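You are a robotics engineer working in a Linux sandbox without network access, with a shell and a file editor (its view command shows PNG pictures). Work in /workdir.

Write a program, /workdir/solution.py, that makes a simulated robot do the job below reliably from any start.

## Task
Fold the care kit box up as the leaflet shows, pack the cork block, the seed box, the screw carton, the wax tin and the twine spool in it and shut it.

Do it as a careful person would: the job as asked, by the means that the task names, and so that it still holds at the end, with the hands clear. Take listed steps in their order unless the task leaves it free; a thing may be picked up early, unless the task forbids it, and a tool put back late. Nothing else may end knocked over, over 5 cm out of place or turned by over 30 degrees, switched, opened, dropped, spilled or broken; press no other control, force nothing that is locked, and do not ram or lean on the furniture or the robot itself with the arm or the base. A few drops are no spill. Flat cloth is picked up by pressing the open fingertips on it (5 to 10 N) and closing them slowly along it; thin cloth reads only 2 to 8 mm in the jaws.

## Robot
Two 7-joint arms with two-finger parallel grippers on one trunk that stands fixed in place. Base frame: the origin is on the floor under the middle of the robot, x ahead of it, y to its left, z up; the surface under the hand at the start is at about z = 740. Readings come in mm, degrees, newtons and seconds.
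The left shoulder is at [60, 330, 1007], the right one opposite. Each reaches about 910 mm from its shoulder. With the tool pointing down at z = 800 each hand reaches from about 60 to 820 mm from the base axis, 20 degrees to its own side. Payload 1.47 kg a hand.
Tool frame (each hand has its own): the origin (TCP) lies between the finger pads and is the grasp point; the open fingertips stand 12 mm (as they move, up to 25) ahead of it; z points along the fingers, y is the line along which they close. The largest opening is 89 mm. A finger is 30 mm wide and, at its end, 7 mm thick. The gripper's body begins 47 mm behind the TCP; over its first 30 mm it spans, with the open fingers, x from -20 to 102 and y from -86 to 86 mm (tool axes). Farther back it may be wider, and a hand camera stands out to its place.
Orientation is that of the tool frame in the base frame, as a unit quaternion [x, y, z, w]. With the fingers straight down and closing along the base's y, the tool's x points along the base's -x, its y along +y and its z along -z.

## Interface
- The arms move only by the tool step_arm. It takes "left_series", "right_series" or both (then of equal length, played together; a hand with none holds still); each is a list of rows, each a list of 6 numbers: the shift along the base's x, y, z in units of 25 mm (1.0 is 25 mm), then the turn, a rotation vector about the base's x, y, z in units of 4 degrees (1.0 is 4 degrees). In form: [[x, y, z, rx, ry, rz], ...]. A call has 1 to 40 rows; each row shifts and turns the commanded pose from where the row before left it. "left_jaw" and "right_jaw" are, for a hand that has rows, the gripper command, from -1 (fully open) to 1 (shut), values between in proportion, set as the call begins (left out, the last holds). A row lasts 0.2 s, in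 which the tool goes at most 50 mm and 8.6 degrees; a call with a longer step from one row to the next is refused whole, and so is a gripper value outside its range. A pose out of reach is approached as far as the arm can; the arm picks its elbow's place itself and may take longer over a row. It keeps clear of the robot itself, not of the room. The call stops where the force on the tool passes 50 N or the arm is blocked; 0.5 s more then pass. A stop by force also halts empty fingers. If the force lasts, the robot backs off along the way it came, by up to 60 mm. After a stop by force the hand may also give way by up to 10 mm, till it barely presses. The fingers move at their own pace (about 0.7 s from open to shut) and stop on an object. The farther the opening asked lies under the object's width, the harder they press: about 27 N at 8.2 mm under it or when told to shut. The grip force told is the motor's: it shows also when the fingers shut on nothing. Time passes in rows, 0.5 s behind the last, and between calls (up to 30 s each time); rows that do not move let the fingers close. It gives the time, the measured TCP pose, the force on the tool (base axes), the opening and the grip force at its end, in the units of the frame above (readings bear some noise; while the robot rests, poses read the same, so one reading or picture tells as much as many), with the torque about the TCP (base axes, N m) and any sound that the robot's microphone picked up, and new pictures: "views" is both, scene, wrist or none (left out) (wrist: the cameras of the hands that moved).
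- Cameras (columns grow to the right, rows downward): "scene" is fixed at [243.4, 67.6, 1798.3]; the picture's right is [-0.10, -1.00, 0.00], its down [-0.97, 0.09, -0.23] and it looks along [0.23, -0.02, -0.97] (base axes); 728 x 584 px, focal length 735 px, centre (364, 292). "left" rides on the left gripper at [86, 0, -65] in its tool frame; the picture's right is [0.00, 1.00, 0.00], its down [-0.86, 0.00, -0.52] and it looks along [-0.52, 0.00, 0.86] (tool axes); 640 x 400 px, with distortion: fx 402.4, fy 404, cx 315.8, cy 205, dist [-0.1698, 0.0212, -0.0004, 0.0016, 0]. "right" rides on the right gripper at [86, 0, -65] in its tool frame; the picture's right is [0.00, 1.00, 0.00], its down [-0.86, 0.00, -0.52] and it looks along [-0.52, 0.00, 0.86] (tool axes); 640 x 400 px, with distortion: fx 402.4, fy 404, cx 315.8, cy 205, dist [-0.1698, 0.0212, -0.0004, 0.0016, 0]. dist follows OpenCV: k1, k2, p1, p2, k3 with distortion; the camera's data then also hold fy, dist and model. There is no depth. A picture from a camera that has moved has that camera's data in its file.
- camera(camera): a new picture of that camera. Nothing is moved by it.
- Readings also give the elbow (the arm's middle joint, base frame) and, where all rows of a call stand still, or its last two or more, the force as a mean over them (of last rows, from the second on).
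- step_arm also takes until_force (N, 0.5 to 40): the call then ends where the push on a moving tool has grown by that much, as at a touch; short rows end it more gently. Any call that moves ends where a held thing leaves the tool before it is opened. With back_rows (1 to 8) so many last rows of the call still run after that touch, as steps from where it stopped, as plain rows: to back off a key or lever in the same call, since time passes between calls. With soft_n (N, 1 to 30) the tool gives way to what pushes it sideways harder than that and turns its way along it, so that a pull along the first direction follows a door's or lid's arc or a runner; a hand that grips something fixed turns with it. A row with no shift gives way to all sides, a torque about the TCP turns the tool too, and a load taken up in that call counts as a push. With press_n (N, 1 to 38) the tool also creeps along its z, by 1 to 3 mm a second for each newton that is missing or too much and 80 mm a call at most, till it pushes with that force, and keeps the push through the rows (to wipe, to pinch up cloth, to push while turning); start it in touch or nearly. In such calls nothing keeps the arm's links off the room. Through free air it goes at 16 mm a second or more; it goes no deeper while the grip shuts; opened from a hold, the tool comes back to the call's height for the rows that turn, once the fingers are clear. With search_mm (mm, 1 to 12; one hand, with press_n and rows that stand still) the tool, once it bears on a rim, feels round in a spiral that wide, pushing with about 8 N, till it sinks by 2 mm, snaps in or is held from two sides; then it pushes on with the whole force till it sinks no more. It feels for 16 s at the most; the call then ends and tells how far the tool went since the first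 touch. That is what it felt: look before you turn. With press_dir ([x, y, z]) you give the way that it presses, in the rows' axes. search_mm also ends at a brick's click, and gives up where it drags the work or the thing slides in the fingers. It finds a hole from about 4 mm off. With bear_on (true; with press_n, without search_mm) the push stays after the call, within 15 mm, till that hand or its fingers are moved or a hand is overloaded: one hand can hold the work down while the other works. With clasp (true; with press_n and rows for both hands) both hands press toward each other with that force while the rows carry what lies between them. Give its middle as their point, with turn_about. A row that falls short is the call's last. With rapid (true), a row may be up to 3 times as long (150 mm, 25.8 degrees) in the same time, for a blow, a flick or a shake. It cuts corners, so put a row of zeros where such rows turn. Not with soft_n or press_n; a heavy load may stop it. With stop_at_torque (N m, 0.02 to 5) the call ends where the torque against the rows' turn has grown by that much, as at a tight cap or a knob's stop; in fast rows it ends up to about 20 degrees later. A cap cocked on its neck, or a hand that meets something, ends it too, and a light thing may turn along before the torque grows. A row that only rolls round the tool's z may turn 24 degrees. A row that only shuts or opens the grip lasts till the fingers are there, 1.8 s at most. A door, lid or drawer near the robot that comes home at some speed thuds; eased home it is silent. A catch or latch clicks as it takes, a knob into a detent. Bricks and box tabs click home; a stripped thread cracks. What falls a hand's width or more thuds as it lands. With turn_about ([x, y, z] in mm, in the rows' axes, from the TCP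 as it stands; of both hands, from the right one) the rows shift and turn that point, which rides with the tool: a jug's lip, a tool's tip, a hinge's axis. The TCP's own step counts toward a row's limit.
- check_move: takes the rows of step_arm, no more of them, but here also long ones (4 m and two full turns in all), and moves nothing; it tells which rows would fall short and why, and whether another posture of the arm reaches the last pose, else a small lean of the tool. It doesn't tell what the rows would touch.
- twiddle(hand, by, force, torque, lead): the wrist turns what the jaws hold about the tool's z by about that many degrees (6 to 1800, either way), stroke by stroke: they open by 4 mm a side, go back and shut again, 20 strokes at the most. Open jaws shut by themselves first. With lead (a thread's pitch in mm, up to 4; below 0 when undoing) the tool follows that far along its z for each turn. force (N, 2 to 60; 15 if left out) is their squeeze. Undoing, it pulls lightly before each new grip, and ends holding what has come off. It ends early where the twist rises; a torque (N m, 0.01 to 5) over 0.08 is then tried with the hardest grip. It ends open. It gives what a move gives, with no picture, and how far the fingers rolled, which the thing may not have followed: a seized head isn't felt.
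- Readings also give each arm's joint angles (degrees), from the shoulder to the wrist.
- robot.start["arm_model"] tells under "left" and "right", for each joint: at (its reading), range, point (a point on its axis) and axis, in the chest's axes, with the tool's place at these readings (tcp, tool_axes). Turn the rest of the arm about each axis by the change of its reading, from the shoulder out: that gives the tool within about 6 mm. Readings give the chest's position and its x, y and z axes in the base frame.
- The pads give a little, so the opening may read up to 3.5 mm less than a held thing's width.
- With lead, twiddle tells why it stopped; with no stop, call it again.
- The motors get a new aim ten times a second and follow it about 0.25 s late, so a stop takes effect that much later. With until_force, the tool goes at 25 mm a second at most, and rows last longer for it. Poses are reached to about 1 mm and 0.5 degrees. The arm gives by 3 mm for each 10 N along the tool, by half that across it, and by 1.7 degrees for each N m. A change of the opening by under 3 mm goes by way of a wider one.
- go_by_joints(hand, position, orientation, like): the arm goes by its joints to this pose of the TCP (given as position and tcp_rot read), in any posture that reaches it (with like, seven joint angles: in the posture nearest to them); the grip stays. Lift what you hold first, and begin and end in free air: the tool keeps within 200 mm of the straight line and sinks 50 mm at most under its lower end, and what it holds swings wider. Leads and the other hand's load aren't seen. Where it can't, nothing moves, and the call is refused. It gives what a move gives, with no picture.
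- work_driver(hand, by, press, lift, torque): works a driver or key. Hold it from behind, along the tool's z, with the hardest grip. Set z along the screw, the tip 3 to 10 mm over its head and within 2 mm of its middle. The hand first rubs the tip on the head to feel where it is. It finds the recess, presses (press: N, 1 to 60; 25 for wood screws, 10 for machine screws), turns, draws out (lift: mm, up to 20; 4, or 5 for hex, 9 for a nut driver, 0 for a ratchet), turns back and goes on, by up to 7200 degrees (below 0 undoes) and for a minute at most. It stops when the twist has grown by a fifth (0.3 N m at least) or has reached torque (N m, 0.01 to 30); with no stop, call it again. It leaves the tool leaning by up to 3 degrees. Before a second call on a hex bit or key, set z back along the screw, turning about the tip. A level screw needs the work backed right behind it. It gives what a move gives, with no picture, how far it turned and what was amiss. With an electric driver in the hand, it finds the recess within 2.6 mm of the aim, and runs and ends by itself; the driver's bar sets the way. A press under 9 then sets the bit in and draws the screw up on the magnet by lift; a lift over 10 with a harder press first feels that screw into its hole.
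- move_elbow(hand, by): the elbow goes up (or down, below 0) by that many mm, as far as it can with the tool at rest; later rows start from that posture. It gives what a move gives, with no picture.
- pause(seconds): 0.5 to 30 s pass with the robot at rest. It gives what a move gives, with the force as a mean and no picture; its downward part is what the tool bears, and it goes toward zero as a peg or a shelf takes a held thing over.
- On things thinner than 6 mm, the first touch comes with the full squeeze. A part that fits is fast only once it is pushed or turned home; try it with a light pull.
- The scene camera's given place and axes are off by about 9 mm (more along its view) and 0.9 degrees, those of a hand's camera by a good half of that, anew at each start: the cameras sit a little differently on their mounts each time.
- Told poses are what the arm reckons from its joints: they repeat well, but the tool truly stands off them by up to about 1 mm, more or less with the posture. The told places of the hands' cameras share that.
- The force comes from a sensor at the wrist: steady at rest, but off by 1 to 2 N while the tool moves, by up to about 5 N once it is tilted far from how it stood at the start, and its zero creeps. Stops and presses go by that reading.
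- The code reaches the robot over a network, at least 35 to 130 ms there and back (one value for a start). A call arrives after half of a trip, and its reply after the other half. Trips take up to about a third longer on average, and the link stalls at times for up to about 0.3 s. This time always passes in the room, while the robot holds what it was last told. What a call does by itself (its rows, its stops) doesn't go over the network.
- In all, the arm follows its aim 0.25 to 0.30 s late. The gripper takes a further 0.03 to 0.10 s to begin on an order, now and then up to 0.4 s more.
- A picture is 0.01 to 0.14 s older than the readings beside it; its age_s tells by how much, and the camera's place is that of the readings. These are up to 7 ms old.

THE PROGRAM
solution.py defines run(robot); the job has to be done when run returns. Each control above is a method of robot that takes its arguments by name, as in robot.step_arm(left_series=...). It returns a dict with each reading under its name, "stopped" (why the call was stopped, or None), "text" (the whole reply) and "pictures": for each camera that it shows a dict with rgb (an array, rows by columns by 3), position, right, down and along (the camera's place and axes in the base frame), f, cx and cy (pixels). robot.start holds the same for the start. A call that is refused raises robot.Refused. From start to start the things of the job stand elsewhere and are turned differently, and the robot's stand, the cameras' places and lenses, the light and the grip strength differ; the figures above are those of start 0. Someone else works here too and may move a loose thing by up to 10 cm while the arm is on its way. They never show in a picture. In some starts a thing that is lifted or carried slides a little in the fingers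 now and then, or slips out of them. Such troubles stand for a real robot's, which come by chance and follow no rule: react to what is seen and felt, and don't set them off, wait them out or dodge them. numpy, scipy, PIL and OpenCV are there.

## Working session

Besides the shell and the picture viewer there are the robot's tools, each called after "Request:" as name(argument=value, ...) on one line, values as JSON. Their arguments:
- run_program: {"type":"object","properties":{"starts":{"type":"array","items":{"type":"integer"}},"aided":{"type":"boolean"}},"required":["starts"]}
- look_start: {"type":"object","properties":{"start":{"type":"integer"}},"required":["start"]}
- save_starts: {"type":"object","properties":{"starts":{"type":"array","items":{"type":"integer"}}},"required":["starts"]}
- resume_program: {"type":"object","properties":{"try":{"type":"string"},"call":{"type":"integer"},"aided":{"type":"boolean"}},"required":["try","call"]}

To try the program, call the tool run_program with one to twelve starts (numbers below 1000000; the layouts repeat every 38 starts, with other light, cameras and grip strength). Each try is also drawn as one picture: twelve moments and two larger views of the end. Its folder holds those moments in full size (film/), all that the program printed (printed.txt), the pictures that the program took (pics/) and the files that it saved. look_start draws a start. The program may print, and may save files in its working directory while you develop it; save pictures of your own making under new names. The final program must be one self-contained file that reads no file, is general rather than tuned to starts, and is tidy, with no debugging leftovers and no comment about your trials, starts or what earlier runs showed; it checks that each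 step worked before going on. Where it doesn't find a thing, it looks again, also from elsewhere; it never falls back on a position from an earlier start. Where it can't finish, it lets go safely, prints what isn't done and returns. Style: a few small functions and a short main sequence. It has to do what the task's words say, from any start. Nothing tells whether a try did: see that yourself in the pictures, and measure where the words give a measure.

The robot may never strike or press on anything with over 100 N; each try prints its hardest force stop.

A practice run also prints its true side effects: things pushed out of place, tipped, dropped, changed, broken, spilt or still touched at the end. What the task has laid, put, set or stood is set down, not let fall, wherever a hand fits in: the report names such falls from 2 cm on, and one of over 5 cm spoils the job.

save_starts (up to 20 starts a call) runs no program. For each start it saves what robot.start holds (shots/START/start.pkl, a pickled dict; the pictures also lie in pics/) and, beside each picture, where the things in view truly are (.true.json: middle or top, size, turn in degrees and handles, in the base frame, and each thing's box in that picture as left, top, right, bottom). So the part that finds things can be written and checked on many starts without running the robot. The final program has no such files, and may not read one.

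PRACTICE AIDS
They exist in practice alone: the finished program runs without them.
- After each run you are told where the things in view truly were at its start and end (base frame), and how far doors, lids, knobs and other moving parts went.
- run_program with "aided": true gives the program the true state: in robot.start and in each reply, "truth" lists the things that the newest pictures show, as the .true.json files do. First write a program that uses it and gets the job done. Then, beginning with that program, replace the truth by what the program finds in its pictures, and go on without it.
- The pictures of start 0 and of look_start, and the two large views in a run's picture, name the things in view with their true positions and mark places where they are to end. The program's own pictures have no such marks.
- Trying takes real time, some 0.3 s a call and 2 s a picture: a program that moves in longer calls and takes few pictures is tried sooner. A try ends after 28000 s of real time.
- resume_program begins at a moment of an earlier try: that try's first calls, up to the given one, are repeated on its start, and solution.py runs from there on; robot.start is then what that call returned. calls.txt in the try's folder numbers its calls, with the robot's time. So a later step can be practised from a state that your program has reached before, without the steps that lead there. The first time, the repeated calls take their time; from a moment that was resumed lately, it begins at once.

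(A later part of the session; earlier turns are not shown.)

```bash
cd /workdir && cat src/f_fold.py src/g_goods.py
```

```text
# ---------------------------------------------------------------- folding the tray

def arc_rows(inward, radius, start, end, count):
    """Rows along which the free edge of a panel swings up."""
    angles = np.radians(np.linspace(start, end, count + 1))
    points = radius * (np.outer(-np.cos(angles), inward) + np.outer(np.sin(angles), UP))
    return [row(step) for step in np.diff(points, axis=0)]


def pry_up(job, hand, edge, out, tool, radius, newtons, count=9):
    """Press the side of the fingers against a flat panel's edge and take it up by friction."""
    outside = edge + (HALF_FINGER + 4) * out
    job.go(hand, [outside + TRAVEL * UP, outside + 5 * UP], tool, gap=0)
    job.go(hand, [outside - UP], tool, mm=3, rest=1)
    inward = -job.box.axes @ out
    job.rig.press(hand, newtons, inward, [STILL] * 7 + arc_rows(inward, radius, 0, 45, count))


def fold_panel(job, hand, hinge, tool, length, newtons, top, wait, flat=True):
    """Pry a panel up, get under it and push it past upright, since it springs back."""
    out = tool[:, 0]

    def at(away, up):
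        return hinge + (away + HALF_FINGER) * out + up * UP

    def under(angle, radius, up):
        cos, sin = np.cos(np.radians(angle)), np.sin(np.radians(angle))
        return at(radius * cos + CARD / 2 * sin, radius * sin + CARD / 2 * (1 - cos) + up)

    if flat:
        pry_up(job, hand, hinge + length * out, out, tool, length, newtons)
        job.rig.play({hand: arc_rows(-job.box.axes @ out, length, 48, 75, 5)})
        job.go(hand, [at(0.8 * length, length + 4), at(length + 4, length - 8), at(length + 4, 4)], tool, mm=20)
    else:
        job.go(hand, [at(length + 4, TRAVEL), at(length + 4, 4)], tool, gap=0)
    over = list(zip(np.linspace(90, top, 5), np.linspace(0.7 * length, length - 8, 5)))
    job.go(hand, [under(angle, length, -14) for angle in (25, 40, 60)]
           + [under(angle, radius, -1) for angle, radius in over], tool, mm=9, rest=wait)
    job.go(hand, [under(angle, radius, 2) for angle, radius in over[-2::-1]]
           + [under(60, length, -8), at(0.6 * length, TRAVEL)], tool, mm=20)


def fold_sides(job):
    for hand, side in (("right", -1), ("left", 1)):
        other = OTHER[hand]
        job.rig.move(job.hover(hand, 0, 165 * side) | job.hover(other, 0, -45 * side, TRAVEL))
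        job.hold(other, 0, -45 * side, 0.15 * side * ACROSS)
        job.locate(hand, 0, 165 * side)
        fold_panel(job, hand, 101.5 * side * ACROSS, outward(hand), 43.5, 15, 150, 25)
        job.flat -= {("side", hand), ("front ear", hand), ("back ear", hand)}
        job.locate(hand, 0, 165 * side)


def sweep_ear(job, hand, end):
    """Swing the ear at one end (-1 front, 1 back) of a standing side inward, past square."""
    side = SIDE[hand]

    def behind(angle, off=0, height=11):
        cos, sin = np.cos(np.radians(angle)), np.sin(np.radians(angle))
        along, normal = np.array([end * cos, -side * sin]), np.array([end * sin, side * cos])
        finger = normal / np.maximum(np.abs(normal), 0.5) * [9, HALF_FINGER]
        return (*([end * 70.8, side * 103] + 38 * along + (CARD / 2 + off) * normal + finger), height)

    job.go(hand, [behind(-5, 18, TRAVEL), behind(-5, 18)], mm=30)
    job.go(hand, [behind(angle) for angle in np.linspace(0, 152, 11)], mm=12, rest=12)
    job.go(hand, [behind(134), behind(115), behind(95), behind(78, 3), behind(78, 3, TRAVEL)], mm=25)


def fold_ears(job):
    for hand, side in SIDE.items():
        if hand == "right":
            job.rig.move(job.hover("right", 0, -165) | job.hover("left", 48, 72, TRAVEL))
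            job.hold("left", 48, 72, -0.15 * ALONG)
            job.locate(hand, 0, 165 * side)
        for end in (-1, 1):
            sweep_ear(job, hand, end)
        job.locate(hand, 0, 140 * side)


def crease_front_wall(job):
    """Pry the inner wall up and crease it at the wall's top, which leaves a corner to push on."""
    job.go("right", [(-184, -25, TRAVEL + 30)], FORWARD)
    pry_up(job, "right", np.array([-164.8, -25, 0]), -ALONG, FORWARD, 90, 10, count=12)
    job.go("right", [(-133, -25, 66), (-115, -25, 60), (-99, -25, 42), (-91, -25, 35)], FORWARD, mm=8, rest=4)
    job.go("right", [(-115, -25, 45), (-140, -25, 75), (-140, -40, 90)], FORWARD, mm=20)
    job.flat -= {("inner wall", hand) for hand in SIDE}
    job.locate("right", -60, -150)


def raise_front_wall(job):
    """Push the front wall upright with one pad; the other finger then pins the base."""
    def path(*points):
        return {"right": [job.box.pad((u, -54, w), outward("right"), 64) for u, w in points]}

    job.locate("right", 120, -150)
    job.rig.move(path((-129, 85)), gap=64)
    job.rig.move(path((-129, 12), (-125, 2)), mm=14)
    inward = job.box.axes @ ALONG
    job.rig.press("right", 10, inward, [STILL] * 6 + arc_rows(inward, 43, 11, 50, 9))
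    job.rig.move(path((-92, 30), (-77, 26)), mm=6)
    job.rig.move(path((-78, 12), (-78, 3)), mm=8)
    job.bear_on("right", 20, rows=6)


def lock_front_wall(job):
    """Straddle the front wall, roll the inner wall down and pinch it until its tabs are over the slots."""
    rig = job.rig

    def path(gap, *points, tilt=0):
        return {"left": [job.box.pad((u, 77, w), turn(ACROSS, -tilt) @ outward("left"), gap) for u, w in points]}

    job.locate("left", 120, 150)
    job.go("left", [(-59, 100, 100)], gap=46)
    rig.move(path(46, (-82, 75)))
    rig.move(path(46, (-82, 30), (-82, 10)), mm=6)
    rig.move(path(46, (-82, 3)), mm=3, rest=1)
    rig.move(path(46, (-89, 3.3)), mm=3, rest=1)
    rig.move(path(26, (-78, 3.5)), gap=26, rest=3)
    rig.move(path(20, (-77, 4)), gap=0, rest=3)
    for tilt in (4, 8, 12):
        if rig.gap("left") > 14:
            rig.move(path(20, (-77, 4), tilt=tilt), rest=3)
    for tilt in (6, 0):
        rig.move(path(10, (-75.4, 4), tilt=tilt), rest=3)
    pinched = rig.gap("left")
    rig.grip("left", 30)
    job.rise("left")
    if pinched > 12:
        raise Trouble("the inner wall doesn't go down")
    rig.move({"right": [job.box.pad((-84, -54, w), outward("right"), 64) for w in (5, 75)]})
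    job.flat -= {("slot", hand) for hand in SIDE}


def fold_front_wall(job):
    crease_front_wall(job)
    raise_front_wall(job)
    lock_front_wall(job)


# ---------------------------------------------------------------- folding the lid

def grip_front_wall(job):
    job.go("left", [(-70.7, 70, TRAVEL)], gap=35)
    job.go("left", [(-70.7, 70, 20)])
    if not 6 < job.rig.grip("left", 0) < 13:
        raise Trouble("the front wall is not in the left hand")


def slide_tray(job, goal):
    """Slide the box by its front wall, which the left hand holds, and let go."""
    position, tool = job.rig.pose("left")
    job.rig.move({"left": [(goal.point(job.box.local(position)), goal.axes @ job.box.axes.T @ tool)]},
                 mm=12, degrees=2, rest=1)
    job.box = goal
    job.rig.grip("left", 35)
    job.rise("left")


def fold_wing(job, hand, against):
    side, other = SIDE[hand], OTHER[hand]
    job.rig.move(job.hover(hand, 190, 150 * side) | job.hover(other, 150, -60 * side, TRAVEL))
    job.hold(other, 150, -60 * side, against)
    job.locate(hand, 190, 150 * side)
    fold_panel(job, hand, np.array([198, 96.3 * side, 0]), outward(hand), 35.9, 15, 154, 25)
    job.flat -= {("wing", hand)}
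    job.locate(hand, 150, 150 * side)


def fold_lid_edges(job):
    job.rig.move(job.hover("right", 0, -165))
    job.locate("left", 60, 150)
    grip_front_wall(job)
    slide_tray(job, job.ground.place(max(400, job.ground.edge - 10), LID_ROOM))
    fold_wing(job, "right", (0.1, -0.1, 0))
    job.go("right", [(310, -30, TRAVEL)], FORWARD)
    fold_panel(job, "right", np.array([256, -30, 0]), FORWARD, 34.6, 20, 100, 2)
    job.flat -= {("flap", hand) for hand in SIDE}
    fold_wing(job, "left", 0.15 * ACROSS)


def lift_lid_by_flap(job):
    """Pinch the flap, bend it just enough, and lift the lid by it until a finger fits under."""
    rig, tool = job.rig, outward("right")
    job.go("right", [(266, -50, TRAVEL)], gap=60)
    job.go("right", [(266, -50, 11.5)])
    job.go("right", [(258, -50, 11.5)], gap=20, rest=2)
    job.go("right", [(256, -50, 11.5)], gap=0, rest=3)
    if not 1.2 < rig.gap("right") < 7:
        raise Trouble("the flap is not in the right hand")
    held = job.box.local(rig.pose("right")[0]) - FLAP_HINGE

    def lifted(angle, lean, pull=3, off=0):
        tilt = turn(ACROSS, -lean)
        hinge = BACK_HINGE + (WALL + LID + pull) * slant(angle)
        return job.box.point(hinge + tilt @ (held + off * UP)), job.box.axes @ tilt @ tool

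    rig.move({"right": [lifted(0, 14, pull=0), lifted(0, 30, pull=0)]}, degrees=4, rest=15)
    rig.move({"right": [lifted(angle, 0.6 * angle) for angle in (5, 15, 30, 45, 55)]}, mm=14, degrees=4, rest=10)
    rig.move({"right": [lifted(40, 18), lifted(25, 3)]}, mm=14, degrees=4)
    rig.grip("right", 45)
    rig.move({"right": [lifted(25, 3, off=45)]})


def push_back_wall_up(job):
    """Push the lid forward from behind, so that the back wall folds, and let it spring back."""
    def path(*points):
        return {"right": [job.box.nose((u, -40, w), FORWARD) for u, w in points]}

    arc = [(BACK_HINGE + 176 * slant(angle) - 19 * UP)[::2] for angle in (26, 32, 40, 50)]
    job.rig.move(path((230, 170), (278, 130), (276, 40)), gap=0)
    job.rig.move(path((255, 45), *arc, (150, 125), (110, 140), (70, 142), (30, 135)), mm=12, rest=5)
    job.rig.move(path((110, 145), (200, 130), (250, 170)), mm=25)


def raise_back_wall(job):
    job.rise("right")
    job.locate("right", 60, -150)
    grip_front_wall(job)
    lift_lid_by_flap(job)
    push_back_wall_up(job)
    job.rig.move({"right": [job.box.tips((120, -230, 170), outward("right"))]})
    slide_tray(job, job.ground.place(max(470, job.ground.edge + 78), PACKING_ROOM))
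    job.locate("right", 60, -200)


# ---------------------------------------------------------------- the goods

# Ranges of warmth, greenness and lightness, counted from those of the table's wood.
ORANGE = (0.13, -0.02, -1.2), (0.6, 0.12, 9)
RED = (0.1, -0.6, -9), (0.9, -0.09, 0)
GREEN = (-1.0, 0.12, -9), (-0.1, 0.9, 9)
BLUE = (-3, -0.2, -9), (-0.65, 0.12, 9)
YELLOW = (-0.02, 0.14, -0.5), (3, 1.0, 9)
TAN = (0.03, 0.01, -0.35), (0.24, 0.12, 9)
BOARD = 12.0


class Good:
    """A thing to pack: its size, the colours of its top and its sides, and its place in the box."""

    def __init__(self, name, size, top, sides, slot):
        self.name, self.top, self.sides, self.slot = name, top, sides, np.array(slot, float)
        self.length, self.width, self.height = size
        self.round = self.length == self.width
        if self.round:
            self.rim = np.array([heading(angle) for angle in range(0, 360, 15)]) * self.width / 2
        else:
            self.rim = np.array([(1, 1, 0), (-1, 1, 0), (-1, -1, 0), (1, -1, 0)]) * size / 2


GOODS = [Good("cork block", (60, 34, 22), [ORANGE], [ORANGE, RED], (-16, 62)),
         Good("seed box", (58, 36, 20), [GREEN], [GREEN], (-12, -57)),
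         Good("screw carton", (50, 32, 26), [BLUE], [BLUE], (-22, 0)),
         Good("wax tin", (46, 46, 22), [YELLOW], [], (38, 0)),
         Good("twine spool", (38, 38, 30), [TAN], [GREEN], (44, 62))]


def painted(tints, colours):
    mask = np.zeros(tints.shape[:2], np.uint8)
    for low, high in colours:
        mask |= ((tints > low) & (tints < high)).all(-1)
    return cv2.morphologyEx(mask, cv2.MORPH_CLOSE, np.ones((7, 7)))


def likeness(view, good, top, sides, frame, floor):
    """How well the good, standing in this frame, covers its colours in the picture (1 at best)."""
    lid, foot = (view.pixels(frame.point(good.rim + height * UP)) for height in (floor + good.height, floor))
    body = np.vstack([lid, foot]) if good.sides else lid
    halo = body.mean(0) + 1.3 * (body - body.mean(0))
    low = np.clip(halo.min(0), 0, top.shape[::-1]).astype(int)
    high = np.clip(halo.max(0) + 1, 0, top.shape[::-1]).astype(int)
    if (high - low).min() < 2:
        return 0.0
    zone = np.zeros((high - low)[::-1], np.uint8)
    for label, points in enumerate((halo, body, lid), 1):
        cv2.fillConvexPoly(zone, cv2.convexHull(np.round(16 * (points - low)).astype(np.int32)), label, shift=4)
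    top, sides = (mask[low[1]:high[1], low[0]:high[0]] for mask in (top, sides))
    score = float(top[zone == 3].sum()) + float(sides[zone == 2].sum()) - float((top | sides)[zone == 1].sum())
    return score / cv2.contourArea(cv2.convexHull(body.astype(np.float32)))


def climb(score, frame):
    """Shift and turn the frame, in ever smaller steps, while that raises its score."""
    best = score(frame)
    for step in (8, 4, 2, 1, 0.5):
        moves = step * np.vstack([np.diag([1, 1, 2]), -np.diag([1, 1, 2])])
        while True:
            frames = [Frame(frame.x + dx, frame.y + dy, frame.yaw + spin) for dx, dy, spin in moves]
            scores = [score(other) for other in frames]
            if max(scores) <= best:
                break
            best, frame = max(scores), frames[np.argmax(scores)]
    return best, frame


def is_inside(box, point, margin=0):
    u, v, _ = box.local(point)
    return -66 + margin < u < 72 - margin and abs(v) < 100 - margin


def floor_under(job, point):
    if is_inside(job.box, point):
        return CARD
    return BOARD if job.ground.clearance(point) < 0 else 0.0


def spot(job, view, good):
    """The frame in which a picture shows the good, or None."""
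    tints = tint(cv2.GaussianBlur(view.rgb, (0, 0), 1)) - job.ground.wood[view.hand]
    top, sides = painted(tints, good.top), painted(tints, good.sides)
    cells = grid(Ground.XS, Ground.YS, BOARD + good.height)
    seen = cv2.remap(top.astype(np.float32), np.clip(view.pixels(cells), -50, 5000).astype(np.float32), None, cv2.INTER_LINEAR)
    blobs = cv2.GaussianBlur(seen, (0, 0), 2.5) - cv2.GaussianBlur(seen, (0, 0), 7)
    peaks = np.argwhere((blobs == cv2.dilate(blobs, np.ones((9, 9)))) & (blobs > 0.15))
    fits = [(0.5, None)]
    for i, j in sorted(peaks, key=lambda peak: -blobs[tuple(peak)])[:4]:
        def score(frame, floor=floor_under(job, cells[i, j])):
            return likeness(view, good, top, sides, frame, floor)
        fits += [climb(score, Frame(*cells[i, j, :2], yaw)) for yaw in ((0,) if good.round else (0, 60, 120))]
    return max(fits, key=lambda fit: fit[0])[1]
```

```bash
cd /workdir && cat my/close_ok.py && cat my/off.py && cat /tmp/t6.py; cat my/lib.py; cat my/sheet.py
```

```text
SKIP=('side','front','top','inner','ear')
def run(robot):
    import pickle
    b=Bot(robot);brief(b);B=true_box(b);R=OUT['right'];L=OUT['left'];F=frame(DOWN,[1,0,0])
    m=pickle.load(open('/workdir/shots/4/start.pkl','rb'))['arm_model'];b.kin={h:Kin(m[h]) for h in m if h in ('left','right')}
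    p0=B.inv(b.pose('right')[0])-[256,0,1.35]
    def G(a,back=0,pull=3,d=0):
        M=rot([0,1,0],back-a);return B(np.array([74,0,1.35])+(182+pull)*uw(a)+M@(p0+[0,0,d]),M@R)
    b.move(right=[G(0,-14,0),G(0,-30,0)],deg=4,rest=15);brief(b,'','right')
    b.move(right=[G(a,a*.4) for a in (5,15,30,45,55)],mm=14,deg=4,rest=10);show(b,B,'right');brief(b)
    b.move(right=[G(40,22),G(25,22)],mm=14,deg=4);b.still('right',4,jaw=jaw_for(45));b.move(right=G(25,22,d=45));brief(b)
    P=lambda u,w:B([u+15,-40,w+TIP],F)
    b.move(right=[P(230,170),P(278,130),P(276,40)],jaw=1)
    A=lambda a,r=176,dw=-18:P(74+r*np.cos(np.radians(a)),r*np.sin(np.radians(a))+dw)
    b.move(right=[P(255,45)]+[A(a) for a in (26,32,40,50)]+[P(150,125),P(110,140),P(70,142),P(30,135)],mm=12,rest=5);brief(b)
    b.move(right=[P(110,145),P(200,130),P(250,170)],mm=25);brief(b)
    if b.truth['lid']['now']>25: return
    B=Frame([480,-170],0)
    b.move(left=B([-70,70,45],L),right=B([240,-60,170],F),mm=12,deg=2);b.still('left',4,jaw=jaw_for(35));b.move(left=[B([-69,70,130],L),B([-90,120,190],L)]);brief(b);B=true_box(b)
    S=rot([0,1,0],-20)@frame(DOWN,[-1,0,0]);T=rot([0,1,0],-8)@frame(DOWN,[-1,0,0])
    b.joints('left',*B([-130,60,190],S))
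    b.move(left=[B([-115,0,100],S),B([-100,0,35],S),B([-94,0,35],S)],jaw=-1);brief(b)
    if np.linalg.norm(B.inv(b.pose('left')[0])-[-94,0,35])>4: return
    P=lambda u,w:B([u+15,0,w+TIP],F)
    Lp=lambda l,r:P(*lidpt(90.5,l,r,-1.35)[::2])
    b.move(right=[P(228,140),P(225,85)],jaw=1)
    b.move(right=[P(u,w) for u,w in ((195,95),(150,122),(110,130),(70,125))]+[Lp(25,70),Lp(45,57),Lp(58,57),Lp(70,57)],mm=10);show(b,B,'right');brief(b)
    if b.truth['lid']['now']>80: return
    def C(c,S=T): return B(np.array(c,float)-S[:,2]*12+S[:,0]*15,S)
    def K(l,f): return C(lidpt(90.5,l,138.7)+35*uw(90.5+l+f)+[-1,0,-4])
    b.move(left=[C([-92,0,35],S),C([-90,0,62]),K(70,64)],mm=10);show(b,B,'left');brief(b)
    for f in (75,88,102):
        b.move(left=K(70,f),mm=4);show(b,B,'left');brief(b)
    b.move(right=Lp(76,57),left=C([-63,0,48.5]),mm=2);show(b,B,'right');brief(b)
    b.move(right=Lp(83,57),mm=3);show(b,B,'right');brief(b)
    if b.force('right')[2]>12: return
    b.move(left=[C([-95,0,55],S)],mm=8);brief(b)
    for l in (89,93,97):
        b.move(right=Lp(l,57),mm=6);show(b,B,'right');brief(b)
        if b.r['stopped'] or b.force('right')[2]>15: break
    b.call('pause',seconds=8);brief(b)
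    b.move(right=[Lp(85,57)],mm=3);brief(b)
    b.move(right=[P(17,70)],mm=8);brief(b)
    b.move(right=[P(17,150)],mm=12);brief(b,'','scene right')
    b.call('pause',seconds=10);brief(b,'','scene right')
import sys,glob,json,os,time
sys.path.insert(0,'/workdir/my')
import cam
def loadsrc(*parts):
    g={}
    for p in parts: exec(compile(open(p if '/' in p else f'/workdir/src/{p}.py').read(),p,'exec'),g)
    return g
def pics(run,lo=1,hi=9999):
    out=[]
    for f in sorted(glob.glob(f'/workdir/runs/{run}/pics/*.png')):
        n,h=os.path.basename(f)[:-4].split('_')
        if h in('left','right') and lo<=int(n)<=hi: out.append((int(n),h,cam.load(f)))
    return out
def true_things(n):
    T={}
    for c in ('scene','left','right'):
        for t in json.load(open(f'/workdir/shots/{n}/pics/000_{c}.true.json'))['things']: T[t['name']]=t
    return T
import sys;sys.path.insert(0,'/workdir/my')
from off import *
from sheet import sheet
src=''.join(open(f'src/{p}.py').read() for p in ('a_rig','b_view','c_model','d_ground','e_job','f_fold','g_goods')).replace("return max(fits, key=lambda fit: fit[0])[1]","return sorted(fits, key=lambda fit: -fit[0])")
exec(src)
np.set_printoptions(precision=1,suppress=True,linewidth=200)
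ims=[]
for n in (7,12,16,25):
    mounts={h:np.zeros(6) for h in SIDE}
    V=[View(p,h,mounts[h]) for k,h,p in pics(f'046_start{n}')]
    for v in V:
        told=np.column_stack([v.picture[a] for a in ("right","down","along")]);M=np.array([[0,1,0],[-.857,0,-.515],[-.515,0,.857]]).T
        tool=told@M.T;v.hide_fingers(v.picture['position']-tool@[86,0,-65],tool,89)
    f=search(V,BLANK[::2],Frame(540,-100),320,range(0,360,3),4);f=refine(V,BLANK,f,mounts,(10,7,4,2.5,2))
    G=Ground(V,f)
    class J: pass
    job=J();job.ground=G;job.box=Frame(0,0)
    P=[G.place(max(460,G.edge+50),TRAY_ROOM),G.place(max(400,G.edge-10),LID_ROOM),G.place(max(470,G.edge+78),PACKING_ROOM)]
    print(n,'edge',G.edge,[(p.x,p.y) for p in P],G.wood)
    im=cv2.cvtColor(np.clip(128+G.room*2+40*np.sign(G.room),0,255).astype(np.uint8),cv2.COLOR_GRAY2BGR);im=cv2.resize(im,None,fx=2,fy=2)
    def draw(F,pts,c):
        for p in F.point(pts): cv2.circle(im,(int((p[1]-G.YS[0])/2),int((p[0]-G.XS[0])/2)),1,c,-1)
    draw(f,BLANK[:,:3],(255,0,0));draw(P[0],TRAY_ROOM,(0,0,255));draw(P[2],PACKING_ROOM,(0,160,0))
    w=f
    for k in range(6):
        w=G.waypoint(w,P[0])
        if w is P[0]: break
        draw(w,BLANK[:,:3],(200,0,200));print('  way',w.x,w.y,w.yaw)
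    ims.append(im[::-1,::-1])
    T=true_things(n)
    for v in (V[4],V[6]):
      out=[]
      for g in GOODS:
        t=time.time();F=spot(job,v,g);s,a=F[0];tt=T.get(g.name)
        far=[x for x,b in F if b and a and np.linalg.norm(b.origin-a.origin)>25]
        out.append('%.2f/%.2f %s'%(s,max(far+[0]),a and tt and np.array([a.x-tt['centre'][0],a.y-tt['centre'][1],0 if g.round else wrap(a.yaw-tt['yaw'],180)])))
      print('  ',*out,round(time.time()-t,2))
sheet(ims,'/tmp/a.png',2,1)
import numpy as np
from scipy.spatial.transform import Rotation as Rot
np.set_printoptions(precision=1,suppress=True,linewidth=200)
def unit(v):
    v=np.array(v,float);return v/np.linalg.norm(v)
def frame(z,x):
    z=unit(z);x=np.array(x,float);x=unit(x-z*(x@z))
    return np.c_[x,np.cross(z,x),z]
def rot(axis,deg): return Rot.from_rotvec(unit(axis)*np.radians(deg)).as_matrix()
def rotvec(M): return np.degrees(Rot.from_matrix(M).as_rotvec())
class Kin:
    def __init__(s,m,chest=(0,0,1007)):
        s.at=np.array(m['at']);s.rng=np.array(m['range']);s.pt=np.array(m['point'])+chest
        s.ax=np.array([unit(a) for a in m['axis']]);s.tcp=np.array(m['tcp'])+chest
        s.R=Rot.from_matrix(np.array(m['tool_axes']).T).as_matrix()
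    def fk(s,q):
        Ms=Rot.from_rotvec(s.ax*np.radians(q-s.at)[:,None]).as_matrix()
        R=np.eye(3);t=np.zeros(3);P=np.zeros((7,3));A=np.zeros((7,3))
        for i in range(7):
            P[i]=R@s.pt[i]+t;A[i]=R@s.ax[i]
            t=t+R@(s.pt[i]-Ms[i]@s.pt[i]);R=R@Ms[i]
        return R@s.tcp+t,R@s.R,P,A
    def ik(s,p,R,q,it=60,margin=3,pull=0.1):
        q=np.array(q,float)
        for k in range(it):
            p0,R0,P,A=s.fk(q)
            e=np.r_[p-p0,200*np.radians(rotvec(R@R0.T))]
            if np.linalg.norm(e)<.3 and k>3: break
            J=np.vstack([np.cross(A,p0-P).T,200*A.T])
            Ji=J.T@np.linalg.inv(J@J.T+100*np.eye(6))
            d=np.degrees(Ji@e)
            if k<it-10:
                n=np.zeros(7);n[2]=-q[2]*pull;d+=(np.eye(7)-Ji@J)@n
            d*=min(1,15/max(abs(d).max(),1e-9))
            q=np.clip(q+d,s.rng[:,0]+margin,s.rng[:,1]-margin)
        return q,np.linalg.norm(e)
    def solve(s,p,R):
        best=None
        for j7 in (0,-130,130):
            az=np.degrees(np.arctan2(p[1]-s.pt[0][1],p[0]-s.pt[0][0]))*s.ax[0][2]
            q,e=s.ik(p,R,[az,30,0,90,0,60,j7])
            if best is None or e<best[1]-.5: best=(q,e)
            if e<1: break
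        return best
class Bot:
    def __init__(s,robot):
        s.robot=robot;s.r=robot.start;s.n=0
        s.cmd={h:s.pose(h) for h in ('left','right')}
        if 'arm_model' in robot.start: s.kin={h:Kin(robot.start['arm_model'][h]) for h in ('left','right')}
        s.truth={};s.take(s.r)
    def pose(s,h): return np.array(s.r[h+'_position']),Rot.from_quat(s.r[h+'_tcp_rot']).as_matrix()
    def force(s,h): return np.array(s.r.get(h+'_mean force',s.r[h+'_contact_force']))
    def take(s,r):
        if 'left_position' in r: s.r=r
        t=r.get('truth')
        if t:
            for x in (t['things'] if isinstance(t,dict) else t): s.truth[x['name'].replace('care kit box ','')]=dict(x,t=r.get('t') or s.r['t'])
        for l in r['text'].split('\n'):
            if any(w in l for w in ('reach','sound','short','click','thud','stopp','heard')): print('   !',l[:260])
        return r
    def call(s,name,**kw):
        s.n+=1
        return s.take(getattr(s.robot,name)(**kw))
    def joints(s,h,p,R,like=None):
        if like is None:
            like,e=s.kin[h].solve(np.array(p,float),R);print('like',like,e)
        s.call('go_by_joints',hand=h,position=[float(x) for x in p],orientation=Rot.from_matrix(R).as_quat().tolist(),like=[float(x) for x in like])
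        s.cmd[h]=s.pose(h)
    def move(s,left=None,right=None,mm=35,deg=7,jaw=None,rest=0,base='meas',**kw):
        paths={h:([w] if isinstance(w,tuple) else w) for h,w in (('left',left),('right',right)) if w is not None}
        cur={h:(s.pose(h) if base=='meas' else s.cmd[h]) for h in paths};rows={h:[] for h in paths}
        for k in range(max(map(len,paths.values()))):
            d={}
            for h,w in paths.items():
                p,R=w[min(k,len(w)-1)];p=np.array(p,float);d[h]=(p-cur[h][0],rotvec(R@cur[h][1].T));cur[h]=(p,R)
            n=max(1,int(np.ceil(max(max(np.linalg.norm(a)/mm,np.linalg.norm(b)/deg) for a,b in d.values()))))
            for h,(a,b) in d.items(): rows[h]+=[np.r_[a/25/n,b/4/n].tolist()]*n
        for h in rows: rows[h]+=[[0]*6]*rest
        N=len(next(iter(rows.values())))
        for i in range(0,N,40):
            a={h+'_series':rows[h][i:i+40] for h in rows}
            if jaw is not None and i==0:
                for h in rows:
                    j=jaw.get(h) if isinstance(jaw,dict) else jaw
                    if j is not None: a[h+'_jaw']=float(j)
            k2=dict(kw)
            if i+40<N: k2.pop('views',None)
            s.call('step_arm',**a,**k2)
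            if s.r['stopped'] and 'left the tool' in s.r['stopped']:
                return s.move(**{h:cur[h] for h in rows},mm=mm,deg=deg,rest=rest,**kw)
            if s.r['stopped']: print('   stopped:',s.r['stopped']);break
        for h in rows: s.cmd[h]=s.pose(h) if s.r['stopped'] else cur[h]
        return s.r
    def still(s,h,n=2,jaw=None,**kw):
        if jaw is not None: kw[h+'_jaw']=float(jaw)
        return s.call('step_arm',**{h+'_series':[[0]*6]*n},**kw)
    def look(s,c='scene'): return s.call('camera',camera=c)
    def angles(s):
        return {k:v['now'] for k,v in s.truth.items() if 'now' in v and abs(v['now'])>.4}
class Frame:
    def __init__(s,o,yaw): s.o=np.array([o[0],o[1],740.]);s.yaw=yaw;s.M=rot([0,0,1],yaw)
    def __call__(s,p,R): return (s.o+s.M@np.array(p,float),s.M@R)
    def inv(s,p): return s.M.T@(np.array(p)-s.o)
def true_box(b):
    t=b.truth['care kit box'];return Frame(t['centre'],t['yaw']+90)
def show(b,B,h,tag=''):
    print(b.n,tag,h,B.inv(b.pose(h)[0]),'F',B.M.T@b.force(h),'gap',b.r[h+'_finger_gap'],'t',b.r['t'])
def state(b,tag='',c='scene'):
    b.look(c);t=b.truth['care kit box'];print(b.n,tag,'BOX',t['centre'],t['yaw'],t['tilt'],b.angles())
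TIP=24.5
DOWN=[0,0,-1]
OUT={'left':frame(DOWN,[0,1,0]),'right':frame(DOWN,[0,-1,0])}
def nudge(b,h,d,n=1,rest=2,**kw):
    d=np.array(d,float)
    return b.call('step_arm',**{h+'_series':[np.r_[d/25/n,0,0,0].tolist()]*n+[[0]*6]*rest},**kw)
def true_box(b):
    t=b.truth['care kit box'];yaw=t['yaw']+90
    return Frame(t['centre'],yaw)
SH={'left':np.array([60,330,0.]),'right':np.array([60,-330,0.])}
def hold(b,B,h,u,v,R=None,n=35,bias=(0,0),w0=90):
    R=OUT[h] if R is None else R
    b.move(**{h:[B([u,v,w0],R),B([u,v,33],R)]},jaw=1)
    d=unit((SH[h]-b.pose(h)[0])*[1,1,0])*.33+B.M@[bias[0],bias[1],0]+DOWN
    b.still(h,9,press_n=n,bear_on=True,press_dir=unit(d).tolist());show(b,B,h,'hold')
def arc_rows(D,L,a0,a1,n):
    A=np.radians(np.linspace(a0,a1,n+1))
    return [np.r_[(D*L*(np.cos(a0)-np.cos(a1))+[0,0,L*(np.sin(a1)-np.sin(a0))])/25,0,0,0].tolist() for a0,a1 in zip(A[:-1],A[1:])]
def lift(b,B,h,edge,d,L,R,N,top=45,end=75,z=TIP-1,half=15,n=9):
    d=np.array([d[0],d[1],0.]);p=np.array([edge[0],edge[1],0.])-d*(half+4)
    b.move(**{h:[B(p+[0,0,90],R),B(p+[0,0,z+6],R)]},jaw=1)
    b.move(**{h:B(p+[0,0,z],R)},mm=3,rest=1);show(b,B,h,'low')
    D=B.M@d
    b.call('step_arm',**{h+'_series':[[0]*6]*7+arc_rows(D,L,0,top,n)},press_n=N,press_dir=D.tolist());show(b,B,h,'lifted')
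    if end>top:
        b.call('step_arm',**{h+'_series':arc_rows(D,L,top+3,end,5)});show(b,B,h,'lifted2')
def side(b,B,h):
    s=1 if h=='left' else -1;R=OUT[h]
    lift(b,B,h,(0,s*145),(0,-s),43.5,R,15)
    def P(th,w):
        a=np.radians(th)
        r=43.5 if th<=90 else (w-1.35)/np.sin(a)
        return B([0,s*(101.5+r*np.cos(a)+1.35*np.sin(a)+15),TIP+w],R)
    b.move(**{h:[B([0,s*150,72],R),B([0,s*164,60],R),B([0,s*164,TIP+4],R)]},mm=20);state(b)
    b.move(**{h:[P(25,4),P(40,13),P(60,24),P(90,29),P(112,28),P(135,25.5)]},mm=8,rest=25);show(b,B,h,'over')
    b.move(**{h:[P(100,28),P(50,28)]},mm=20)
def ear(b,B,h,f,top=152,w=11,wait=15):
    s=1 if h=='left' else -1;R=OUT[h]
    def P(ph,r=38,off=0):
        a=np.radians(ph);d=np.array([f*np.cos(a),-s*np.sin(a)]);n=np.array([f*np.sin(a),s*np.cos(a)])
        c=np.array([f*70.8,s*103])+d*r+n*(1.35+off)+[n[0]/max(abs(n[0]),.5)*9,n[1]/max(abs(n[1]),.5)*15]
        return [c[0],c[1],TIP+w]
    p=P(0,off=18)
    b.move(**{h:[B([p[0],p[1],60],R),B(p,R)]},mm=25)
    b.move(**{h:[B(P(a),R) for a in np.linspace(0,top,11)]},mm=12,rest=wait);show(b,B,h,'ear')
    p=P(top,off=6)
    b.move(**{h:[B(p,R),B([p[0],p[1],90],R)]},mm=25)
def ztip(gap): return 25-13*((gap-12)/77)**2
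def jaw_for(gap): return 1-2*gap/89
def strad(B,h,tip,alpha,gap,v):
    "pose with the inner (+u) finger's pad tip at tip=(u,w), leaning by alpha"
    a=np.radians(alpha);z=np.array([np.sin(a),0,-np.cos(a)]);y=np.array([np.cos(a),0,np.sin(a)])
    R=frame(z,OUT[h][:,0])
    return B(np.array([tip[0],v,tip[1]])-z*ztip(gap)-y*gap/2,R)
def brief(b,tag='',c='scene'):
    for cc in c.split(): b.look(cc)
    t=b.truth['care kit box'];print(b.n,tag,t['centre'],t['yaw'],t['tilt'],' '.join('%s=%.0f%s'%(''.join(w[0] for w in k.split()),v,'?'*(b.r['t']-b.truth[k]['t']>.6)) for k,v in b.angles().items() if not(SKIP and any(w in k for w in SKIP))))
def outer(B,h,tip,alpha,gap,v):
    a=np.radians(alpha);z=np.array([np.sin(a),0,-np.cos(a)]);y=np.array([np.cos(a),0,np.sin(a)])
    return B(np.array([tip[0],v,tip[1]])-z*ztip(gap)+y*gap/2,frame(z,OUT[h][:,0]))
def press_arc(b,B,h,d,L,a0,a1,n,N,wait=6):
    D=B.M@[d[0],d[1],0]
    b.call('step_arm',**{h+'_series':[[0]*6]*wait+arc_rows(D,L,a0,a1,n)},press_n=N,press_dir=D.tolist());show(b,B,h,'lifted')
def side(b,B,h,top=150):
    s=1 if h=='left' else -1;R=OUT[h]
    lift(b,B,h,(0,s*145),(0,-s),43.5,R,15)
    def P(th,w):
        a=np.radians(th)
        r=43.5 if th<=90 else (w-1.35)/np.sin(a)
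        return B([0,s*(101.5+r*np.cos(a)+1.35*np.sin(a)+15),TIP+w],R)
    def Q(th,r=36):
        a=np.radians(th)
        return B([0,s*(101.5+r*np.cos(a)+1.35*np.sin(a)+15),TIP+1.35+r*np.sin(a)-1.35*np.cos(a)-1],R)
    b.move(**{h:[B([0,s*150,72],R),B([0,s*164,60],R),B([0,s*164,TIP+4],R)]},mm=20)
    b.move(**{h:[P(25,4),P(40,13),P(60,24),P(90,29),P(112,28),Q(135),Q(top)]},mm=9,rest=25);show(b,B,h,'over');brief(b,'',h)
    b.move(**{h:[Q(135),P(100,28),P(50,28)]},mm=20)
def ear(b,B,h,f,top=152,w=11,wait=12):
    s=1 if h=='left' else -1;R=OUT[h]
    def P(ph,r=38,off=0):
        a=np.radians(ph);d=np.array([f*np.cos(a),-s*np.sin(a)]);n=np.array([f*np.sin(a),s*np.cos(a)])
        c=np.array([f*70.8,s*103])+d*r+n*(1.35+off)+[n[0]/max(abs(n[0]),.5)*9,n[1]/max(abs(n[1]),.5)*15]
        return [c[0],c[1],TIP+w]
    p=P(-5,off=18)
    b.move(**{h:[B([p[0],p[1],60],R),B(p,R)]},mm=25)
    b.move(**{h:[B(P(a),R) for a in np.linspace(0,top,11)]},mm=12,rest=wait);brief(b,'ear',h)
    p=P(78,off=3)
    b.move(**{h:[B(P(a),R) for a in np.linspace(top-18,95,3)]+[B(p,R),B([p[0],p[1],90],R)]},mm=25);brief(b,'ear off',h)
def fold(b,B,h,hinge,out,L,R,N,top,wait=25):
    o=np.array([out[0],out[1],0.]);c=np.array([hinge[0],hinge[1],0.])
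    lift(b,B,h,c+o*L,-o,L,R,N);brief(b,'lifted',h)
    def P(th,r,dw=0):
        a=np.radians(th)
        return B(c+o*(r*np.cos(a)+1.35*np.sin(a)+15)+[0,0,TIP+1.35+r*np.sin(a)-1.35*np.cos(a)+dw],R)
    W=lambda d,w:B(c+o*(d+15)+[0,0,TIP+w],R)
    b.move(**{h:[W(L*.8,L+4),W(L+4,L-8),W(L+4,4)]},mm=20)
    b.move(**{h:[P(25,L,-14),P(40,L,-14),P(60,L,-14)]+[P(a,L*.75,-1) for a in np.linspace(90,top,5)]},mm=9,rest=wait);show(b,B,h,'over');brief(b,'',h)
    b.move(**{h:[P(a,L*.75,2) for a in np.linspace(top,95,4)[1:]]+[P(60,L,-8),W(L*.6,70)]},mm=20);brief(b,'rest',h)
SKIP=()
def uw(a): a=np.radians(a);return np.array([np.cos(a),0,np.sin(a)])
def lidpt(bw,l,s,d=0): return np.array([74,0,1.35])+43.3*uw(bw)+s*uw(bw+l)+d*uw(bw+l+90)
import sys,cv2,numpy as np
def sheet(files,out,cols=3,scale=1.0,labels=None):
    ims=[cv2.imread(f) if isinstance(f,str) else f for f in files]
    ims=[cv2.resize(i,None,fx=scale,fy=scale,interpolation=cv2.INTER_AREA if scale<1 else cv2.INTER_CUBIC) for i in ims]
    h=max(i.shape[0] for i in ims);w=max(i.shape[1] for i in ims)
    rows=(len(ims)+cols-1)//cols
    S=np.zeros((rows*h,cols*w,3),np.uint8)
    for k,i in enumerate(ims):
        S[k//cols*h:k//cols*h+i.shape[0],k%cols*w:k%cols*w+i.shape[1]]=i
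        l=labels[k] if labels else (files[k][-28:] if isinstance(files[k],str) else str(k))
        cv2.putText(S,l,(k%cols*w+4,k//cols*h+14),0,0.45,(0,255,255),1)
    cv2.imwrite(out,S)
if __name__=='__main__':
    sheet(sys.argv[4:],sys.argv[1],int(sys.argv[2]),float(sys.argv[3]))
```

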